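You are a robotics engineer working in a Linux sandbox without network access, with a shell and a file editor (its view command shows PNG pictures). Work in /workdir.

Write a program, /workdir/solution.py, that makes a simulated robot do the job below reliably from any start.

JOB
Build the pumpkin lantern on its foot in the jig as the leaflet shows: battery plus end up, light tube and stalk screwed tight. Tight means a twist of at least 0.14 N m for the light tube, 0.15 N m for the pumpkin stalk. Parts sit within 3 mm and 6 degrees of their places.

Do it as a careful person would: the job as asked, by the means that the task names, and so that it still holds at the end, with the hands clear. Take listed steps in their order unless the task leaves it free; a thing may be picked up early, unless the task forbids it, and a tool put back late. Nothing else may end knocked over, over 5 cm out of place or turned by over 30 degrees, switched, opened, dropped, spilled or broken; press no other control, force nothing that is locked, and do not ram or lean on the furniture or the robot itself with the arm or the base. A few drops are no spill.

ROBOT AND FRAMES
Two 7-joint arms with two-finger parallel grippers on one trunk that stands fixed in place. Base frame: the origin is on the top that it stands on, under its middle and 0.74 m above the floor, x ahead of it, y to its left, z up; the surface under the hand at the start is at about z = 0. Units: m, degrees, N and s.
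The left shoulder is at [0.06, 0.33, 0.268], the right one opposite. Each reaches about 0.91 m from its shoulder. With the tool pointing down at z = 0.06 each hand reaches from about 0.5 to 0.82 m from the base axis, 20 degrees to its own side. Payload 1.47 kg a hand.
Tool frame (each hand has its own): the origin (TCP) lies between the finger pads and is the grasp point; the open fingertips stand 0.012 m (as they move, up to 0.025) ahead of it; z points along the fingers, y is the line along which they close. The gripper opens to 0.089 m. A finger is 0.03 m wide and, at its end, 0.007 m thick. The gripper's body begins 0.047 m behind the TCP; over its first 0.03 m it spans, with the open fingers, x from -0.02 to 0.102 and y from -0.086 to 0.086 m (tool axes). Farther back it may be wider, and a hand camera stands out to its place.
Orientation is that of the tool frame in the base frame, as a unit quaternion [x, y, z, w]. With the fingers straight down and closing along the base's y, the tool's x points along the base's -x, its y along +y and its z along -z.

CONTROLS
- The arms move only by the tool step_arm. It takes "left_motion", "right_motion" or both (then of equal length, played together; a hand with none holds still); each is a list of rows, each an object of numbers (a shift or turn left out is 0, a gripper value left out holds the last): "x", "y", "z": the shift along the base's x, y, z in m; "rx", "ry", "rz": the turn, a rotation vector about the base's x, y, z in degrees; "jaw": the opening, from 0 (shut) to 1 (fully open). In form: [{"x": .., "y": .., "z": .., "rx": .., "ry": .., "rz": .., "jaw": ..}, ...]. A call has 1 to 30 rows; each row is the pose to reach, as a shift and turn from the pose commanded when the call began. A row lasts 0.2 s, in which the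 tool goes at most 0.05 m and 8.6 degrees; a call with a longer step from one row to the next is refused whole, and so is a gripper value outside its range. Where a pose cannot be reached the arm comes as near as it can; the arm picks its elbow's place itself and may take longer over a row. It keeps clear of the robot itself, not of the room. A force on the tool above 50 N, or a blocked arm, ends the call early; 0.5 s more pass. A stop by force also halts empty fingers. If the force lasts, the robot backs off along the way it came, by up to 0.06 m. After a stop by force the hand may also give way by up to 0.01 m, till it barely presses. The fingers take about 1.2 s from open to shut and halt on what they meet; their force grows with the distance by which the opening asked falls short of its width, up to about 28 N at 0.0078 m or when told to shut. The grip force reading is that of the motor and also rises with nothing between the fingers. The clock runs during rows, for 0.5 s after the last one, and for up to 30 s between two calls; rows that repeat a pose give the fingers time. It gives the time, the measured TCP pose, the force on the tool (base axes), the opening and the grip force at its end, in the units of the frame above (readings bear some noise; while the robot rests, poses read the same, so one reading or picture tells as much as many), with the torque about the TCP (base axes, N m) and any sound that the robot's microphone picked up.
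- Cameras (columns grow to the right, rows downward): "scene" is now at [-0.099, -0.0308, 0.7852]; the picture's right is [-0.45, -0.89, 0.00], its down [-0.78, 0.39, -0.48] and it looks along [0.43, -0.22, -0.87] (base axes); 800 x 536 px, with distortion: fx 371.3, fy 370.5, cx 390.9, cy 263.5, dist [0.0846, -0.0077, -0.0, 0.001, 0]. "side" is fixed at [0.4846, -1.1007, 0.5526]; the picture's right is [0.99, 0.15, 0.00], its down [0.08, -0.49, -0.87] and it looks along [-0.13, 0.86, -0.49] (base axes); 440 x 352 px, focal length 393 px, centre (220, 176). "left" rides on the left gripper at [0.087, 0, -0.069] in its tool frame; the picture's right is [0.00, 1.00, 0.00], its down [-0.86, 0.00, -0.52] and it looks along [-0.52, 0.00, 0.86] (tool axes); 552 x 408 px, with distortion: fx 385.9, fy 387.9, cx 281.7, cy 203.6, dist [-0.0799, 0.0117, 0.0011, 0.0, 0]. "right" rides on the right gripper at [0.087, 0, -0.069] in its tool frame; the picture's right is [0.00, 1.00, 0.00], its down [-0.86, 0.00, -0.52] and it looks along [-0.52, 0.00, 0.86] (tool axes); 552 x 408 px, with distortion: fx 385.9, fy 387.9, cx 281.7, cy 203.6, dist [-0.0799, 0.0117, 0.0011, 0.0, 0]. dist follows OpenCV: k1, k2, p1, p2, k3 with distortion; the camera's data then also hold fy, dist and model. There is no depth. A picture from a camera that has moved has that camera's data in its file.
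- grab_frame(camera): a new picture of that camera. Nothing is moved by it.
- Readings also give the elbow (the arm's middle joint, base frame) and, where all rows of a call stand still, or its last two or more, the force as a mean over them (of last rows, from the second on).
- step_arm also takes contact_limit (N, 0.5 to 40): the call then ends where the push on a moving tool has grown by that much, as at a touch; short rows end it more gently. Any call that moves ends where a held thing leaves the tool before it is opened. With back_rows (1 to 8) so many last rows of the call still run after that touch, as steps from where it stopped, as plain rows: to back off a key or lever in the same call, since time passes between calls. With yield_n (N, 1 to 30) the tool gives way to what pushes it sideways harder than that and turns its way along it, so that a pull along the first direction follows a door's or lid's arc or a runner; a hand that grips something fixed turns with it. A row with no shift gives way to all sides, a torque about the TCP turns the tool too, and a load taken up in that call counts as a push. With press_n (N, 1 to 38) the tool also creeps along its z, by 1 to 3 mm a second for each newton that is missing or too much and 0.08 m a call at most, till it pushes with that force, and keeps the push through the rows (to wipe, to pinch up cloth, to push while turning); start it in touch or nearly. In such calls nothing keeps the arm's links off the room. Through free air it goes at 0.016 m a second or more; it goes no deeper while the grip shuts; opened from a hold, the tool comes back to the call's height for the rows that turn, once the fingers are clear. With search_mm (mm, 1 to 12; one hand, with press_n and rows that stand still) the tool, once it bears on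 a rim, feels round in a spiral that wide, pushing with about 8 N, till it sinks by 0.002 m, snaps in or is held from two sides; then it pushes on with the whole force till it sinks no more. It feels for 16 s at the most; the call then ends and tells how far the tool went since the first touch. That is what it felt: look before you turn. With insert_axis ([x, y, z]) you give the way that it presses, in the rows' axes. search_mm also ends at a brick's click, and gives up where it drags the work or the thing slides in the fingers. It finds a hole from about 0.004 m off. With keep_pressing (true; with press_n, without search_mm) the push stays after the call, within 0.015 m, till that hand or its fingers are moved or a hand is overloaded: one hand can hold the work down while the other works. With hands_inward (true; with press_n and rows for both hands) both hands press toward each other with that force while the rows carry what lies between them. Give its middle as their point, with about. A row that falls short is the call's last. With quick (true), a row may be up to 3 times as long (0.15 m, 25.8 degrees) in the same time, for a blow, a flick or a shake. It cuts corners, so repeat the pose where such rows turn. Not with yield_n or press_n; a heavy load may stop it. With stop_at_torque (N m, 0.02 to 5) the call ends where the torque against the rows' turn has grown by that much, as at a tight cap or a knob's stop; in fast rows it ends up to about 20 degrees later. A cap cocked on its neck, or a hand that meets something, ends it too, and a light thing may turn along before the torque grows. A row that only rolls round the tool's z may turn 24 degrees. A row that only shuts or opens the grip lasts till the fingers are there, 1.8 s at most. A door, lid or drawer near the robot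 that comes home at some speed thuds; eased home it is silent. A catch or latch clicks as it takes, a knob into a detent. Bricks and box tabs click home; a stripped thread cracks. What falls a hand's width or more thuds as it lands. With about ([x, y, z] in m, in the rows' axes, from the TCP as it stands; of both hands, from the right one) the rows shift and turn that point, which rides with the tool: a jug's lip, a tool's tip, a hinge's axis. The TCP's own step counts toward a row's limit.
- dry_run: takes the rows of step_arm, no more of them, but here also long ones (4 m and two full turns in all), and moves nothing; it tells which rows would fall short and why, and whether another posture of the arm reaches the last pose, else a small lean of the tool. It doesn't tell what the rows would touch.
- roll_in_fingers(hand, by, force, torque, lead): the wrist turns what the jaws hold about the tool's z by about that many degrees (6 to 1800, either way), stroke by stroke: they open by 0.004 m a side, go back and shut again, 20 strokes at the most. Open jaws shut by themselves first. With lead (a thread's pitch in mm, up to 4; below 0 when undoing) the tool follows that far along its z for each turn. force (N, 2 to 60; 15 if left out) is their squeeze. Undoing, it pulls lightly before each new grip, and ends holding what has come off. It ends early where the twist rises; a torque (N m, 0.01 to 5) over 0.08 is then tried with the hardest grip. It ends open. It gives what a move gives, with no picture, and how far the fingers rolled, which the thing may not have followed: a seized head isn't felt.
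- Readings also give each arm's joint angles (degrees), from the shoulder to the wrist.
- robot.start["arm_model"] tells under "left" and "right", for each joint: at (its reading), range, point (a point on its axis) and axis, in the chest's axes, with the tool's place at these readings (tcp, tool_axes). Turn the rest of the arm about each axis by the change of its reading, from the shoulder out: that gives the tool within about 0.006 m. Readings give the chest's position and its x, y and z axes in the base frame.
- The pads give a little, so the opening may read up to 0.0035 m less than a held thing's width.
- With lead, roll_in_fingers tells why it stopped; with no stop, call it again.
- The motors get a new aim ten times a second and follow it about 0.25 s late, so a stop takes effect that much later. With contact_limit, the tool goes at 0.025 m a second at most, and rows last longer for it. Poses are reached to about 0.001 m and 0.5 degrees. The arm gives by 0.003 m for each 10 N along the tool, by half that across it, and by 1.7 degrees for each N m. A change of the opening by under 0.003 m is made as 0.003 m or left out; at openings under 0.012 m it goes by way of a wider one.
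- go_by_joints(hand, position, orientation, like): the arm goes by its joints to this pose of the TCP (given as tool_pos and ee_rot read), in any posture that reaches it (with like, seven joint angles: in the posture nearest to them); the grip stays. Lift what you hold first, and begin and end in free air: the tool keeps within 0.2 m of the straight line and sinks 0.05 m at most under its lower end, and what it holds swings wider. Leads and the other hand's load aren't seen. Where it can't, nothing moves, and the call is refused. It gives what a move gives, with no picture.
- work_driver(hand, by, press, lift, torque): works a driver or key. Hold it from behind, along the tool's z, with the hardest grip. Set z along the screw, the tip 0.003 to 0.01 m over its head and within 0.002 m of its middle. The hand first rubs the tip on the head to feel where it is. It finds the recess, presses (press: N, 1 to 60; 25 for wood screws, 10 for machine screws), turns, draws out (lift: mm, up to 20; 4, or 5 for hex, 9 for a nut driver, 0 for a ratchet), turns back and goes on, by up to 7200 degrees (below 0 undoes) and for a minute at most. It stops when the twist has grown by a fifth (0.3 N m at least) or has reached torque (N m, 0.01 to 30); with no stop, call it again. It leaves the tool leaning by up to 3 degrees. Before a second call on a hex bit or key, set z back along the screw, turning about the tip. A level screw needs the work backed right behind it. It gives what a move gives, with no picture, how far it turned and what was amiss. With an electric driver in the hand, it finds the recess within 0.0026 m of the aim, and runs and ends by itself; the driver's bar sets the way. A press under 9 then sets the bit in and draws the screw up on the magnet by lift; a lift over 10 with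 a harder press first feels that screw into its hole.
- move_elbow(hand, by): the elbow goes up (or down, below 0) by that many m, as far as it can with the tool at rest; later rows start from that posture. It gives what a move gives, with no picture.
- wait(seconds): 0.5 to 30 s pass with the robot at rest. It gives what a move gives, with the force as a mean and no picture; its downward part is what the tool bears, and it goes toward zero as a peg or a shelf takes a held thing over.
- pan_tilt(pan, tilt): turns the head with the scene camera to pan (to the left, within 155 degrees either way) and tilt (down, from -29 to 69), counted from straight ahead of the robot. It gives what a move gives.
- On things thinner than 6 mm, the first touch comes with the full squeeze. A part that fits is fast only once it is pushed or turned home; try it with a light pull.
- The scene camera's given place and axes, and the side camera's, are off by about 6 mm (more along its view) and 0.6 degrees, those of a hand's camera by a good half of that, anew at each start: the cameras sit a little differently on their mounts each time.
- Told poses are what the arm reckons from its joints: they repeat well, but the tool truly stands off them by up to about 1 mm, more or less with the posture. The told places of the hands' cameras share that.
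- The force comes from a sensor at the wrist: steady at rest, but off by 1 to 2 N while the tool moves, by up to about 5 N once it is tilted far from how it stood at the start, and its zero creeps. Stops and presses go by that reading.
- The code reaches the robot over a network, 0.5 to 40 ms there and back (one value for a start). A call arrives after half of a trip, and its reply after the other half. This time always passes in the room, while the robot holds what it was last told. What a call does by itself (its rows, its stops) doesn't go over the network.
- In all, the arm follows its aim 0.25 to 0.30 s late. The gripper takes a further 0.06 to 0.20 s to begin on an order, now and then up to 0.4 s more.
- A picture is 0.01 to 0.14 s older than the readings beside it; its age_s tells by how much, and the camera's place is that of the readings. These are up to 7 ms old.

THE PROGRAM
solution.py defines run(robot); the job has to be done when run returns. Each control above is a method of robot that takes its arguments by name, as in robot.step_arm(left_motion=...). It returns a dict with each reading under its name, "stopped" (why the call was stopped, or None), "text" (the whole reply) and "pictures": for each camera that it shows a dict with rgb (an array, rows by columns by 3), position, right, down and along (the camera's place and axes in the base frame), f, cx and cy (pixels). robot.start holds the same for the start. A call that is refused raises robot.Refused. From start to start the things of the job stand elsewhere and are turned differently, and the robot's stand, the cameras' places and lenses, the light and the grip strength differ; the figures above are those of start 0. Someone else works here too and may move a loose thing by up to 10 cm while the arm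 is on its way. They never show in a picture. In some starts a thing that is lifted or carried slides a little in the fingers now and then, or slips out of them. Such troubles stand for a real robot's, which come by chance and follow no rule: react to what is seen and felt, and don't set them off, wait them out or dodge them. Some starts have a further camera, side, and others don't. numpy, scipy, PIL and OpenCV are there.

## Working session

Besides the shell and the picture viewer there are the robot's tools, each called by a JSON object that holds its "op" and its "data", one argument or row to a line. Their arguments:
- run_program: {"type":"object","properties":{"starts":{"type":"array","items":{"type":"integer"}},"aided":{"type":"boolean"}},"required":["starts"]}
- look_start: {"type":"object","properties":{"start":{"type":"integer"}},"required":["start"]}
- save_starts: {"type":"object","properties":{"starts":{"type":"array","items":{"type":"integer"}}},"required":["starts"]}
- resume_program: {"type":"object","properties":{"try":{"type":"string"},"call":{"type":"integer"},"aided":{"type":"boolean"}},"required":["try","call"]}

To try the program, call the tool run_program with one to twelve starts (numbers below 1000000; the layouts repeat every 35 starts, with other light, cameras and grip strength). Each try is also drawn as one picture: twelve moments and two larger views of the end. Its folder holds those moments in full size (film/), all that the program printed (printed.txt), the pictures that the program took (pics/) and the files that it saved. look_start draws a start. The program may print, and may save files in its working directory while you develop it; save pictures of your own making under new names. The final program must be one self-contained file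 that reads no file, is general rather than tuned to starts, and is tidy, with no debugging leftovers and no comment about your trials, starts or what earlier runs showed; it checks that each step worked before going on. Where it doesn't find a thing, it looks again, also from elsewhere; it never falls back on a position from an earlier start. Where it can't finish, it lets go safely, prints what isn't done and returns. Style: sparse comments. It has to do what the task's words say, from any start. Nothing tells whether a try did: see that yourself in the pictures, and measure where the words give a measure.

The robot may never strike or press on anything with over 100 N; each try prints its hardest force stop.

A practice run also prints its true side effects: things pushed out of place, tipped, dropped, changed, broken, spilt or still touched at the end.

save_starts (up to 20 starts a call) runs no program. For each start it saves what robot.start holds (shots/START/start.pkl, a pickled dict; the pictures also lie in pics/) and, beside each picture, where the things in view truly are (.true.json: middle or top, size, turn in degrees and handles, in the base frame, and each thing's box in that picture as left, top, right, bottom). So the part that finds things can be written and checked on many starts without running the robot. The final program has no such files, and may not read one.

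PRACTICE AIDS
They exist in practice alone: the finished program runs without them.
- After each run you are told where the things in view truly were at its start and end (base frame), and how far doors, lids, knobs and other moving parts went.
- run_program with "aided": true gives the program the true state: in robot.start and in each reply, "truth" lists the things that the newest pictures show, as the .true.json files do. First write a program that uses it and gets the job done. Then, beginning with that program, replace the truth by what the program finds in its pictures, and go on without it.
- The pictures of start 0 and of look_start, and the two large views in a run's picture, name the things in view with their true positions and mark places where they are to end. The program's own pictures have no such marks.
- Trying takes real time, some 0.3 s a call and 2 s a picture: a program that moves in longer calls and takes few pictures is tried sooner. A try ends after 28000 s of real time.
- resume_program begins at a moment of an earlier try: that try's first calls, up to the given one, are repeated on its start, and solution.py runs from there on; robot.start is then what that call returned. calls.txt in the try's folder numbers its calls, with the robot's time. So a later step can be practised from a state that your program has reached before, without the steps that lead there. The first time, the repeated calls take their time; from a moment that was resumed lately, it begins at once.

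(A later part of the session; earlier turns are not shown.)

```bash
cd /workdir/dev; cat h_hands.py
```

```text
from g_scene import *
#<<<


# ---------------------------------------------------------------- grasps

class Grasp:
    """A tool pose in a part's frame. With a final grasp the part can be assembled."""

    def __init__(self, tips, z, x, width, cost=0.0, final=False):
        R = axes(np.asarray(z, float), np.asarray(x, float))
        self.pose = frame(np.asarray(tips) / 1000 - finger_reach(width / 1000) * R[:, 2], R)
        self.width, self.cost, self.final = width / 1000, cost, final


def round_grasps(width, ways):
    """Grasps all round a part's z axis: (tilt off the axis, x and z of the fingertips' middle, cost, final)."""
    out = []
    for tilt, x, z, cost, final in ways:
        for yaw in range(0, 360, 20):
            R = turn(EZ, yaw)
            lean = R @ turn(EY, -tilt)
            out.append(Grasp(R @ [x, 0, z], -lean[:, 2], lean[:, 0], width, cost, final))
    return out


def leaning(tilts, reach, z, final):
    """Ways of gripping with the lower corner of the fingers at this height, so far past the axis."""
    return [(t, np.sign(t) * (15 * np.cos(np.radians(t)) - reach), z + 15 * np.sin(np.radians(abs(t))), 1.0, final)
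            for t in tilts]


def lying(tilts, reach, z, cost=6.0):
    """Ways of gripping a part on its side, with no corner of the fingers farther than this past the axis."""
    return [(t, np.sign(t) * (reach - 15 * abs(np.cos(np.radians(t)))), z, cost, False) for t in tilts]


def end_grasps(length, reach):
    """Grasps of a round part by its two ends, with a corner of the fingers."""
    return [Grasp(reach * heading(a) + (15 - reach) * heading(a + corner) + length / 2 * EZ, heading(a), heading(a + side), length, 7.0)
            for a in range(0, 360, 20) for corner in (90, -90) for side in (90, -90)]


def lobe_grasps():
    out = []
    for end in (1, -1):
        out.append(Grasp([6, 0, 44.6 * end], -end * EZ, -EX, 12, final=True))
        for face, tilt in ((1, 0), (1, 20), (1, 40), (1, -12), (-1, 0), (-1, 20)):
            z = turn(EY, end * face * tilt) @ (face * EX)
            inward = np.cross(z, EY) * -end * face
            corner = np.array([face * (9 if face > 0 else 2.5), 0, (45 + max(-tilt, 0) / 8) * end])
            if tilt > 0:
                corner += [0, 0, -end * 1.0]
            for camera in (1, -1):
                out.append(Grasp(corner - 15 * inward, z, camera * inward, 12, 0.3 - 0.3 * camera + abs(tilt) / 100))
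        for side in (1, -1):
            for tilt in (0, 25, -25):
                z = turn(EX, tilt) @ (side * EY)
                out.append(Grasp(24 * EX + 7 * z, z, end * EZ, 19.5, 1.5 + abs(tilt) / 6))
        out.append(Grasp([33, 0, 0], EX, end * EZ, 60, 4.0))
    return out


GRASPS = {
    BATTERY: (round_grasps(14, [(0, 0, 34, 0, True), (90, 5, 10, 0, False), (-90, -5, 10, 0.5, False), (180, 0, 16, 0, False)]
                           + leaning((20, 40, 55, -20, -35), 6, 30, True) + lying((55, 72, 108, 125, -60, -120), 5.3, 20)
                           + lying((90, -90), 4.5, 44) + lying((90, -90), 4.5, 4))
              + end_grasps(50.5, 4.2)),
    TUBE: (round_grasps(32, [(0, 0, 72, 0, True), (90, 9, 42, 0, False), (-90, -9, 42, 0.3, False), (90, 9, 25, 1, False),
                             (-90, -9, 25, 1, False), (120, 4, 38, 1, False), (-120, -4, 38, 1, False), (60, 4, 30, 1, False),
                             (-60, -4, 30, 1, False), (90, 9, 80, 3, False), (-90, -9, 80, 3, False)]
                        + leaning((35, 55, -35), 8, 65, False) + lying((90, -90), 4.5, 45) + lying((45, 135), 14, 55))
           + round_grasps(7.8, [(90, 4, 119, 9, False), (-90, -4, 119, 9, False)])),
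    LOBE: lobe_grasps(),
    CROWN: (round_grasps(26, [(0, 0, 15.7, 0, True)] + leaning((20, 40, -20, -35), 5, 15.7, True))
            + [Grasp(40.4 * heading(a) + 7.5 * EZ, EZ, heading(a + side), 7.5) for a in range(0, 360, 20) for side in (90, -90)]),
    LEAF: (round_grasps(22, [(0, 0, 3, 0, True)] + leaning((20, 40, -20, -35), 4, 2.8, True))
           + [Grasp(corner + 15 * np.sign(t) * turn(EY, 8 + t) @ EX, turn(EY, 8 + t) @ EZ, side * EX, 32, abs(t) / 10)
              for t, corner in ((0, [35.5, 0, 3.1]), (20, [25, 0, 4.6]), (35, [26, 0, 4.5]), (-20, [31, 0, 3.8]), (-35, [30, 0, 3.9]))
              for side in (1, -1)]),
    STALK: (round_grasps(23, [(0, 0, 13, 0, True)] + leaning((20, -20), 11, 10, False) + lying((45, -40, 65, 90), 9.5, 19, 1.0)
                         + [(135, 0, 11, 6, False), (-135, 0, 11, 6, False)] + lying((115, -65, -90, -115), 9, 18))
            + end_grasps(32, 7))}


UPWARD = [EZ] + [EZ + 0.5 * heading(a) for a in range(0, 360, 60)]


def backed(T, distance):
    return shifted(T, -distance * T[:3, 2])


def partners(thing):
    """The final grasps that a second hand can take of this held part, the roomiest first."""
    first = inv(thing.pose)
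    points = np.vstack([apply(backed(first, d), hand_points(thing.grasp.width + 0.012, 0.008)) for d in (0, 0.02)])
    found = []
    for other in GRASPS[thing.kind]:
        if other.final and not other.cost:
            boxes = hand_boxes(other.width + 0.014)
            room = min(box_distance(apply(inv(backed(other.pose, d)), points), boxes).min() for d in (0, 0.03))
            aside = abs(other.pose[:3, 1] @ first[:3, 1])
            if room > 0.004:
                found.append((min(room, 0.008) + 0.01 * aside, other))
    return [other for _, other in sorted(found, key=lambda f: -f[0])[:2]]


def restings(thing):
    """The poses in which a held part can be set down, the best first. From a small lean it falls upright."""
    kind, found = thing.kind, []
    spins = [flat(0, 0, a) for a in range(0, 360, 360 if kind.symmetry == 360 else 5)] + [frame(R=turn(EX, 180))] * (kind is LOBE)
    tipping = np.degrees(np.arctan2(kind.shape.vertices[0, 0], kind.centre[2]))
    for rest in kind.rests:
        upright = rest[2, 2] > 0.99
        rest = min((rest @ S for S in spins), key=lambda T: (T @ inv(thing.pose))[2, 2])
        along = (rest @ inv(thing.pose))[:3, 2]
        lean = max(angle(along, -EZ) - 63, 0)
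        rest = frame(R=turn(np.cross(along, -EZ), lean)) @ rest
        found.append((0 if upright and lean < 0.72 * tipping else angle(along, -EZ) + 1,
                      shifted(rest, -apply(rest, kind.shape.vertices)[:, 2].min() * EZ)))
    return [rest for _, rest in sorted(found, key=lambda f: f[0])]


def serves(thing):
    """Whether the part is held so that it can be assembled."""
    slid = thing.pose @ thing.grasp.pose
    return thing.grasp.final and np.linalg.norm(slid[:3, 3]) < 0.009 and angle(slid[:3, 2], EZ) < 12 and thing.misses < 3


# ---------------------------------------------------------------- handling

class Hands(Scene):
    """Picks parts up, hands them over and puts them down."""

    tried = ()

    def way_out(self, hand, T, q, near, wide, ways):
        """A straight way from T to free air: its end and the joints there, or None."""
        steps = np.arange(0, 0.241, 0.01)
        for way in ways:
            tools = np.array([shifted(T, d * unit(way)) for d in steps])
            free = np.flatnonzero((wide.hand_slack(tools) >= 0.002) & (steps > 0.015))
            if not len(free):
                continue
            tools = tools[:free[0] + 1]
            room = near.hand_slack(tools)
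            if room.min() < min(room[0], 0) - 0.002:
                continue
            joints, good = self.arms[hand].solve(tools, np.tile(q, (len(tools), 1)))
            if good.all() and np.abs(np.diff(joints, axis=0)).max() < 0.15 and wide.slack(joints[-1])[0] >= -0.005:
                return tools[-1], joints[-1]
        return None

    def withdraw(self, hand, skip=(), back=True):
        """Takes the hand straight out into free air, along its own axis or upward."""
        T, q = self.tool(hand), self.joints(hand)
        wide = self.space(hand)
        if wide.slack(q)[0] >= 0:
            return
        near = self.space(hand, load=None, skip=skip, margin=0.002, floor=0.001)
        ways = [-T[:3, 2], EZ - T[:3, 2], EZ][::1 if back else -1]
        first = shifted(T, 0.035 * ways[0])
        out = self.way_out(hand, T, q, near, wide, ways)
        later = out or self.way_out(hand, first, q, near, wide, UPWARD)
        for goal in [out[0]] if out else [first, later[0] if later else shifted(first, 0.03 * EZ)]:
            reply = self.line(hand, goal, 0.015)
            if reply["stopped"]:
                raise Trouble(f"the {hand} hand stopped on its way out: {reply['stopped']}")

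    def plan_pick(self, thing, hands):
        """The cheapest (hand, grasp, its tool pose, opening, pose in free air, joints there) from which the work can go on."""
        kind, pose, options = thing.kind, thing.pose, []
        if kind.symmetry < 360:
            pose = pose @ flat(0, 0, bearing(pose[2, :3]))
        grasps = [g for g in GRASPS[kind] if (pose @ g.pose)[2, 2] < -0.45]
        idle = {hand: self.asides(OTHER[hand], thing.centre())[0] for hand in hands}
        for hand in hands:
            for spare, extra in ((0.014, 0), (0.007, 2)):
                for width in {g.width for g in grasps}:
                    group = [g for g in grasps if g.width == width]
                    tools = np.array([pose @ g.pose for g in group])
                    costs = np.array([extra + g.cost * (2 if thing.grasp else 1) + 1.5 * (not g.final) + (angle(T[:3, 2], -EZ) / 35) ** 2
                                      + 3 * sum(h == hand and gap(T, U)[0] < 0.02 and gap(T, U)[1] < 30 for h, U in self.tried)
                                      for g, T in zip(group, tools)])
                    near = self.space(hand, width + spare, None, (thing,), idle[hand], margin=thing.berth, floor=0.0005)
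                    costs += 60 * np.maximum(0.01 - near.near_hand(tools, near.points, np.zeros(len(near.points))), 0)
                    options += [(cost, hand, group[i], width + spare, q, near) for cost, i, q in self.ranked(hand, tools, near, costs)]
                if sum(o[1] == hand for o in options) > 30:
                    break
        options.sort(key=lambda o: o[0] + 3 * np.linalg.norm(thing.centre() - self.arms[o[1]].shoulder))
        wide = {(hand, opening): self.space(hand, opening, None, other=idle[hand]) for hand, opening in {(o[1], o[3]) for o in options}}
        for _, hand, grasp, opening, q, near in options[:40]:
            T = pose @ grasp.pose
            if near.hand_slack([backed(T, d) for d in (0.012, 0.024, 0.035)]).min() >= -0.001:
                out = self.way_out(hand, backed(T, 0.035), q, near, wide[hand, opening], [-T[:3, 2]] + UPWARD)
                if out:
                    return (hand, grasp, T, opening, *out)
        return None

    def close_in(self, hand, goal, limit=8):
        """The last stretch to a grasp, ending at a touch."""
        reply = self.line(hand, goal, 0.005, contact_limit=limit)
        if reply["stopped"] and gap(self.tool(hand), goal)[0] > 0.0025:
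            raise Trouble(f"the {hand} hand met something: {reply['stopped']}")

    def grip(self, hand, grasp):
        got, width = self.jaw(hand, 0), grasp.width
        log("grip", hand, got, self.state[hand + "_gripper_force"])  # DBG
        if not width - 0.0055 < got < width + (0.003 if grasp.final else 0.005):
            self.jaw(hand, max(got, width) + 0.01)
            raise Trouble(f"the {hand} hand closed to {got * 1000:.0f} mm, not {width * 1000:.0f} mm")

    def hold(self, hand, thing, pose, grasp, goal):
        """Notes that this hand, sent to the goal, has gripped the part at this pose; the pads centre it."""
        to_tool = inv(self.tool(hand))
        thing.pose, thing.grasp = shifted(to_tool @ pose, -(to_tool @ goal)[1, 3] * EY), grasp
        thing.misses, thing.berth, self.tried, self.held[hand] = 0, 0.003, [], thing

    def pick(self, thing, plan):
        """Looks at a loose part, picks it up and gives the hand."""
        kind = thing.kind
        hand = plan[0] if plan else self.by_shoulder(thing.centre())[thing.misses // 2 % 2]
        thing.misses += 1
        pics = [self.inspect(hand, thing.centre(), bearing(-plan[2][:3, 0]) if plan else 100 * thing.misses)]
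        for _ in range(3):
            if thing not in self.things:
                self.lost = (kind, thing.centre()) if len(pics) > 1 else None
                raise Trouble(f"the {kind.name} is not where it was")
            plan = self.plan_pick(thing, [hand])
            if plan is None and len(pics) == 1:
                pics.append(self.inspect(hand, thing.centre(), bearing(pics[0].pose[:3, 2])))
                self.observe(pics[::-1])
                continue
            if plan is None or self.cover(thing) and thing.misses < 3:
                break
            _, grasp, planned, opening, above, q = plan
            self.tried = [*self.tried, (hand, planned)]
            self.make_room(hand, thing.centre())
            self.jaw(hand, opening)
            if not self.travel(hand, above, q):
                continue
            if self.line(hand, backed(planned, 0.035))["stopped"]:
                raise Trouble(f"the {hand} hand met something over the {kind.name}")
            pics = [self.picture(hand), pics[0]]
            self.observe(pics)
            LOG.append(("pick", self.state["t"], kind, [bare(p) for p in pics], thing.pose, None, None, None))  # DBG
            if thing in self.things:
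                goal = self.nearest_grasp(thing, grasp, planned)
                distance, degrees = gap(goal, planned)
                near = self.space(hand, opening, None, (thing,), margin=0.001, floor=0)
                log("pick", kind.name, hand, f"q{thing.quality:.2f} d{distance * 1000:.1f} a{degrees:.1f} tilt{angle(goal[:3, 2], -EZ):.0f} w{grasp.width}", grasp.final, thing.centre(), near.hand_slack([goal, backed(goal, 0.015)]) * 1000, self.versus(thing))  # DBG
                if distance < 0.012 and degrees < 15 and near.hand_slack([goal, backed(goal, 0.015)]).min() >= 0:
                    self.line(hand, backed(goal, 0.025))
                    self.in_vain.append((kind, thing.pose))
                    thing.berth = min(thing.berth + 0.002, 0.007)
                    self.close_in(hand, goal)
                    self.things.remove(thing)
                    self.lost = kind, thing.centre()
                    self.grip(hand, grasp)
                    self.in_vain, self.lost = [], None
                    self.hold(hand, thing, thing.pose, grasp, goal)
                    self.withdraw(hand, back=False)
                    return hand
            self.withdraw(hand)
        if plan is None and thing.misses > 1 and not self.plan_pick(thing, HANDS):
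            self.nudge(thing)
        raise Trouble(f"no way was found to grip the {kind.name}")

    def nearest_grasp(self, thing, grasp, planned):
        """The grasp on the part as it is seen now, with the part's frame turned so that it is nearest to the plan."""
        wanted = planned @ inv(grasp.pose)
< truncated lines 272-303 >
...ss, pads, sigma)
            seen = other if other.quality > seen.quality + 0.03 else seen
        d = inv(pads) @ seen.pose @ inv(tool @ thing.pose) @ pads  # DBG
        LOG.append(("held", self.state["t"], kind, [bare(p) for p in pics], seen.pose, pads, tool @ thing.pose, sigma))  # DBG
        log("held", kind.name, holder, [p.hand[0] for p in pics], f"q{seen.quality:.2f} s{seen.shown:.2f}", d[:3, 3] * 1000, np.degrees(rotvec(d[:3, :3])), self.versus(seen))  # DBG
        return seen

    def side_view(self, hand):
        """The other hand's picture of what this hand holds, if it can get one."""
        thing = self.held[hand]
        centre = apply(self.tool(hand), thing.centre())
        across, leaflet = bearing(self.tool(hand)[:3, 1]), bearing(self.leaflet[:3, 3] - centre)
        pic = self.view(OTHER[hand], centre, [
            (d, across + a, s, abs(wrap(a, 180)) / 25 + abs(s - 65) / 20 + 8 * d + 2 * (abs(wrap(across + a - leaflet)) < 45)
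             + self.rng.uniform(0, 2 * thing.misses))
            for d in (0.24, 0.3, 0.37) for a in range(0, 360, 20) for s in (45, 60, 75)])
        self.make_room(hand, centre)
        return [pic] if pic else []

    def examine(self, hand):
        """Measures how the part lies in the hand, in doubt with both cameras."""
        thing, seen = self.held[hand], None
        if thing.kind is not TUBE:
            seen = self.measure([self.picture(hand)], hand)
            slide, swing = gap(self.tool(hand) @ thing.pose, seen.pose)
            seen = seen if slide < 0.008 and swing < 8 and seen.quality > 0.5 else None
        if seen is None or seen.quality < 0.65 or thing.misses:
            pics = self.side_view(hand)
            both = self.measure([self.picture(hand)] + pics, hand)
            seen = both if both.quality > 0.4 else seen
        if seen is None:
            raise Trouble(f"the {thing.kind.name} is not seen in the {hand} hand")
        thing.pose = inv(self.tool(hand)) @ seen.pose

    def plan_handover(self, giver):
        """The giver's pose and joints, the taker's grasp, and its pose and joints in free air."""
        taker, thing = OTHER[giver], self.held[giver]
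        across = np.sign(self.arms[taker].shoulder[1]) * 90
        foot = self.foot[giver][:3, 3]
        spots = np.array([(x, y, z) for x in (0.2, 0.28, 0.36, 0.44) for y in np.arange(-0.24, 0.25, 0.08) for z in (0.14, 0.2)])
        spot_costs = 6 * spots[:, 2] + 25 * np.maximum(0.22 - np.linalg.norm((spots - foot)[:, :2], axis=1), 0) + 2 * abs(spots[:, 1])
        gives, takes, costs, grasps = [], [], [], []
        for grasp in partners(thing):
            second = thing.pose @ grasp.pose
            lateral = unit(EZ - second[:3, 2])
            down = -EX if second[2, 2] < -0.9 else EZ
            local = frame(apply(thing.pose, thing.kind.centre), axes(lateral, down))
            for azimuth, lean, pitch in np.stack(np.meshgrid([-40, -20, 0, 20, 40], [0, 30, 55], [-25, 0, 25]), -1).reshape(-1, 3):
                R = turn(EZ, azimuth) @ turn(EY, -lean) @ turn(EX, pitch) @ axes(heading(across), -EZ)
                for spot, cost in zip(spots, spot_costs):
                    gives.append(frame(spot, R) @ inv(local))
                    takes.append(backed(gives[-1] @ second, 0.09))
                    costs.append(cost + (abs(azimuth) + lean + abs(pitch)) / 80)
                    grasps.append(grasp)
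        if not gives:
            return None
        order = np.argsort(costs + self.rng.uniform(0, 2, len(costs)))
        mine = self.space(giver, other=self.folded(taker))
        theirs = self.space(taker, 0.05, None, ("held",), self.folded(giver))
        gives, takes, costs = np.array(gives), np.array(takes), np.array(costs)
        for chunk in np.split(order, range(150, len(order), 150)):
            chunk = chunk[(mine.hand_slack(gives[chunk]) >= 0) & (theirs.hand_slack(takes[chunk]) >= 0)]
            best = [{i: (cost, q) for cost, i, q in self.ranked(hand, tools[chunk], space)[::-1]} if len(chunk) else {}
                    for hand, tools, space in ((giver, gives, mine), (taker, takes, theirs))]
            for i in sorted(set(best[0]) & set(best[1]), key=lambda i: costs[chunk[i]] + best[0][i][0] + best[1][i][0])[:6]:
                k, grasp = chunk[i], grasps[chunk[i]]
                tools = np.array([backed(takes[k], -d) for d in np.linspace(0, 0.09, 4)])
                q, good = self.arms[taker].solve(tools, np.tile(best[1][i][1], (4, 1)))
                near = self.space(taker, grasp.width + 0.014, None, ("held",), (best[0][i][1], gives[k], self.width(giver)), margin=0.002)
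                if good.all() and np.abs(q[0] - q[-1]).max() < 0.6 and near.slack(q).min() >= 0:
                    return gives[k], best[0][i][1], grasp, takes[k], q[0]
        return None

    def hand_over(self, giver):
        """Passes the part to the other hand, which takes it with a final grasp; False if there is no way."""
        taker, thing = OTHER[giver], self.held[giver]
        plan = self.plan_handover(giver)
        if plan is None:
            return False
        if not self.travel(giver, *plan[:2]):
            self.make_room(giver, plan[0][:3, 3])
            if not self.travel(giver, *plan[:2]):
                return False
        grasp, wait, q = plan[2:]
        self.jaw(taker, grasp.width + 0.014)
        if not self.travel(taker, wait, q, self.space(taker, margin=0.012)):
            return False
        for _ in range(2):
            seen = self.measure([self.picture(taker), self.picture(giver)], giver)
            if seen.quality < 0.4:
                raise Trouble(f"the {thing.kind.name} is not seen in the {giver} hand")
            slid = gap(self.tool(giver) @ thing.pose, seen.pose)
            if slid[0] > 0.012 or slid[1] > 10:
                thing.pose = inv(self.tool(giver)) @ seen.pose
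                raise Trouble(f"the {thing.kind.name} has slid in the {giver} hand")
            goal = self.nearest_grasp(seen, grasp, wait)
            if self.line(taker, backed(goal, 0.025))["stopped"]:
                raise Trouble("the hands met")
            if seen.quality > 0.7:
                break
        self.close_in(taker, goal, 5)
        self.grip(taker, grasp)
        log("forces", self.force(giver), self.force(taker))  # DBG
        self.jaw(giver, thing.grasp.width + 0.012)
        self.held[giver] = None
        self.hold(taker, thing, seen.pose, grasp, goal)
        self.line(giver, backed(self.tool(giver), 0.06))
        return True

    def awkwardness(self, spots, room):
        """How hard it would be to grip a part at these spots, which leave so much room round it."""
        reach = self.reach(spots)
        return (40 * np.maximum(0.07 - room, 0) + 30 * np.maximum(0.33 - reach, 0) + 10 * np.maximum(reach - 0.5, 0)
                + 20 * np.maximum(0.22 - spots[:, 0], 0) + self.rng.uniform(0, 0.3, len(spots)))

    def free_spots(self, hand):
        """Spots for the part in this hand, the best first, and their costs."""
        spots = apply(self.leaflet, [(x, y, 0) for x in np.arange(-0.42, 0.43, 0.03) for y in np.arange(-0.54, -0.13, 0.03)])
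        room = self.space(hand).tree.query(spots + 0.02 * EZ)[0] - self.held[hand].kind.radius
        foot, shoulder, tool = (np.linalg.norm((spots - p)[:, :2], axis=1)
                                for p in (self.foot[hand][:3, 3], self.arms[hand].shoulder, self.tool(hand)[:3, 3]))
        costs = self.awkwardness(spots, room) + 20 * np.maximum(0.2 - foot, 0) + 10 * np.maximum(shoulder - 0.55, 0) + 2 * tool
        best = []
        for i in np.argsort(costs):
            if room[i] > 0.015 and len(best) < 14 and all(np.linalg.norm(spots[i] - spots[k]) > 0.05 for k in best):
                best.append(i)
        return spots[best], costs[best]

    def put_down(self, hand):
        """Sets the part down on a free spot, in the best way of resting that this grasp allows."""
        thing = self.held[hand]
        spots, costs = self.free_spots(hand)
        self.make_room(hand, spots[0])
        near = self.space(hand, self.width(hand) + 0.012, None, margin=0.01, floor=0.0005)
        for rest in restings(thing):
            poses = [flat(*spot[:2], yaw) @ rest for spot in spots for yaw in range(0, 360, 45)]
            for _, i, q in self.ranked(hand, np.array(poses) @ inv(thing.pose), near, np.repeat(costs, 8))[:8]:
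                out = self.way_out(hand, poses[i] @ inv(thing.pose), q, near, self.space(hand), [EZ])
                if out and self.travel(hand, *out):
                    self.attempt(self.examine, hand)
                    goal = poses[i] @ inv(thing.pose)
                    self.line(hand, shifted(goal, (out[0][2, 3] - goal[2, 3]) * EZ))
                    self.line(hand, shifted(goal, -0.006 * EZ), 0.005, contact_limit=2.5)
                    self.let_go(hand)
                    self.withdraw(hand, (thing,))
                    return True
        return False

    def pushes(self, thing, near):
        """Tool poses with the shut fingertips just behind a part, the shift that pushes it clear, and a cost for each."""
        points, centre = apply(thing.pose, thing.kind.points), thing.centre()
        least = min(near.tree.query(points)[0].min(), 0.004) - 0.0025
        tips = box_corners(near.boxes[:2]).reshape(-1, 3)
        leans = [(0, 0)] + [(lean, azimuth) for lean in (25, 45) for azimuth in range(0, 360, 45)]
        for way in map(heading, range(0, 360, 20)):
            clear = [near.tree.query(points + s * way)[0].min() >= least for s in np.arange(0.01, 0.071, 0.01)]
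            length = 0.01 * (clear + [False]).index(False)
            if length > 0.025:
                spot = (centre + length * way)[None]
                cost = self.awkwardness(spot, near.tree.query(spot)[0] - thing.kind.radius)[0]
                cost += 4 * sum(angle(way, before) < 35 for before in thing.pushed)
                for lean, azimuth in leans:
                    for side in (1, -1):
                        R = turn(heading(azimuth), lean) @ axes(-EZ, side * np.cross(EZ, way))
                        low = tips @ R[2]
                        middle = R @ (finger_reach(0) * EZ + tips[low < low.min() + 0.004].mean(0) * [1, 1, 0])
                        T = frame([*(centre - middle)[:2], 0.002 - low.min()], R)
                        tools = np.array([shifted(T, -d * way) for d in np.arange(0, 0.1, 0.005)])
                        free = np.flatnonzero(near.near_hand(tools, points, np.zeros(len(points))) < 0.006)
                        if len(free) and free[-1] < len(tools) - 1:
                            yield tools[free[-1] + 1], (length + 0.007) * way, cost + lean / 60

    def nudge(self, thing):
        """Pushes a part that cannot be gripped toward open room."""
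        options = []
        for hand in HANDS:
            idle = self.asides(OTHER[hand], thing.centre())[0]
            near = self.space(hand, 0, None, (thing,), idle, margin=0.003, floor=0.001)
            pushes = list(self.pushes(thing, near))
            spaces = near, self.space(hand, 0, None, other=idle, margin=0.002, floor=0.001), self.space(hand, 0, None, other=idle)
            if pushes:
                options += [(cost, hand, *pushes[i][:2], q, spaces)
                            for cost, i, q in self.ranked(hand, [p[0] for p in pushes], near, [p[2] for p in pushes])]
        for _, hand, T, shift, q, (near, close, wide) in sorted(options, key=lambda o: o[0])[:60]:
            joints, good = self.arms[hand].solve(np.array([shifted(T, s * shift) for s in np.linspace(0, 1, 6)]), np.tile(q, (6, 1)))
            out = good.all() and near.slack(joints).min() >= 0 and self.way_out(hand, T, q, close, wide, [-T[:3, 2]] + UPWARD)
            if out:
                self.make_room(hand, thing.centre())
                self.jaw(hand, 0)
                if self.travel(hand, *out):
                    log("nudge", hand, thing.centre(), shift, angle(T[:3, 2], -EZ))  # DBG
                    thing.pushed, thing.berth = thing.pushed + [shift], 0.003
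                    self.line(hand, blend(T, out[0], 0.03 / max(gap(T, out[0])[0], 0.03)))
                    self.close_in(hand, T, 4)
                    self.line(hand, shifted(T, shift), 0.0025, contact_limit=4)
                    thing.pose = shifted(thing.pose, self.tool(hand)[:3, 3] - T[:3, 3] - 0.007 * unit(shift))
                    self.line(hand, shifted(self.tool(hand), -0.008 * unit(shift)))
                    self.withdraw(hand, (thing,))
                    return

    def let_go(self, hand, spare=0.012):
        thing, self.held[hand] = self.held[hand], None
        thing.pose = self.tool(hand) @ thing.pose
        self.things.append(thing)
        self.jaw(hand, thing.grasp.width + spare)
        return thing

    def neighbours(self, thing):
        """The loose parts round this one, the nearest first."""
        tree = cKDTree(apply(thing.pose, thing.kind.points))
        rooms = {t: tree.query(apply(t.pose, t.kind.points))[0].min() for t in self.things if t is not thing and not t.placed}
        return [t for t in sorted(rooms, key=rooms.get) if rooms[t] < 0.04]

    def cover(self, thing):
        """A loose part that lies on this one, or None."""
        mine = apply(thing.pose, thing.kind.points)
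        for other in self.neighbours(thing):
            theirs = apply(other.pose, other.kind.points)
            distance, i = cKDTree(mine[:, :2]).query(theirs[:, :2])
            over = distance < 0.002
            if over.sum() > 12 and (theirs[over, 2] - mine[i[over], 2]).mean() > 0.005:
                return other
        return None

    def choose(self, kind):
        """The part to pick up next and a plan for it: one of this kind, or else one that is in its way."""
        foot = self.foot["left"][:3, 3]
        wanted = sorted(self.loose(kind), key=lambda t: np.linalg.norm(t.centre() - foot) + 0.3 * t.misses - 0.5 * t.quality)
        free = [t for t in wanted if not self.cover(t)]
        for thing in free + [u for t in wanted if t.misses for u in self.neighbours(t) if not self.cover(u)] + wanted:
            plan = self.plan_pick(thing, HANDS)
            if plan:
                return thing, plan
        return min(wanted, key=lambda t: t.misses), None

    def fetch(self, kind):
        """Gets a part of this kind into a hand with a final grasp, and gives that hand."""
        for _ in range(5):
            hand = next((h for h in HANDS if self.held[h]), None)
            if hand is None:
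                self.find(kind)
                hand = self.pick(*self.choose(kind))
            if self.held[hand].kind is kind:
                if serves(self.held[hand]):
                    return hand
                if self.hand_over(hand):
                    return OTHER[hand]
            if not self.put_down(hand):
                break
        raise Trouble(f"the {kind.name} could not be taken in a way that serves")
```

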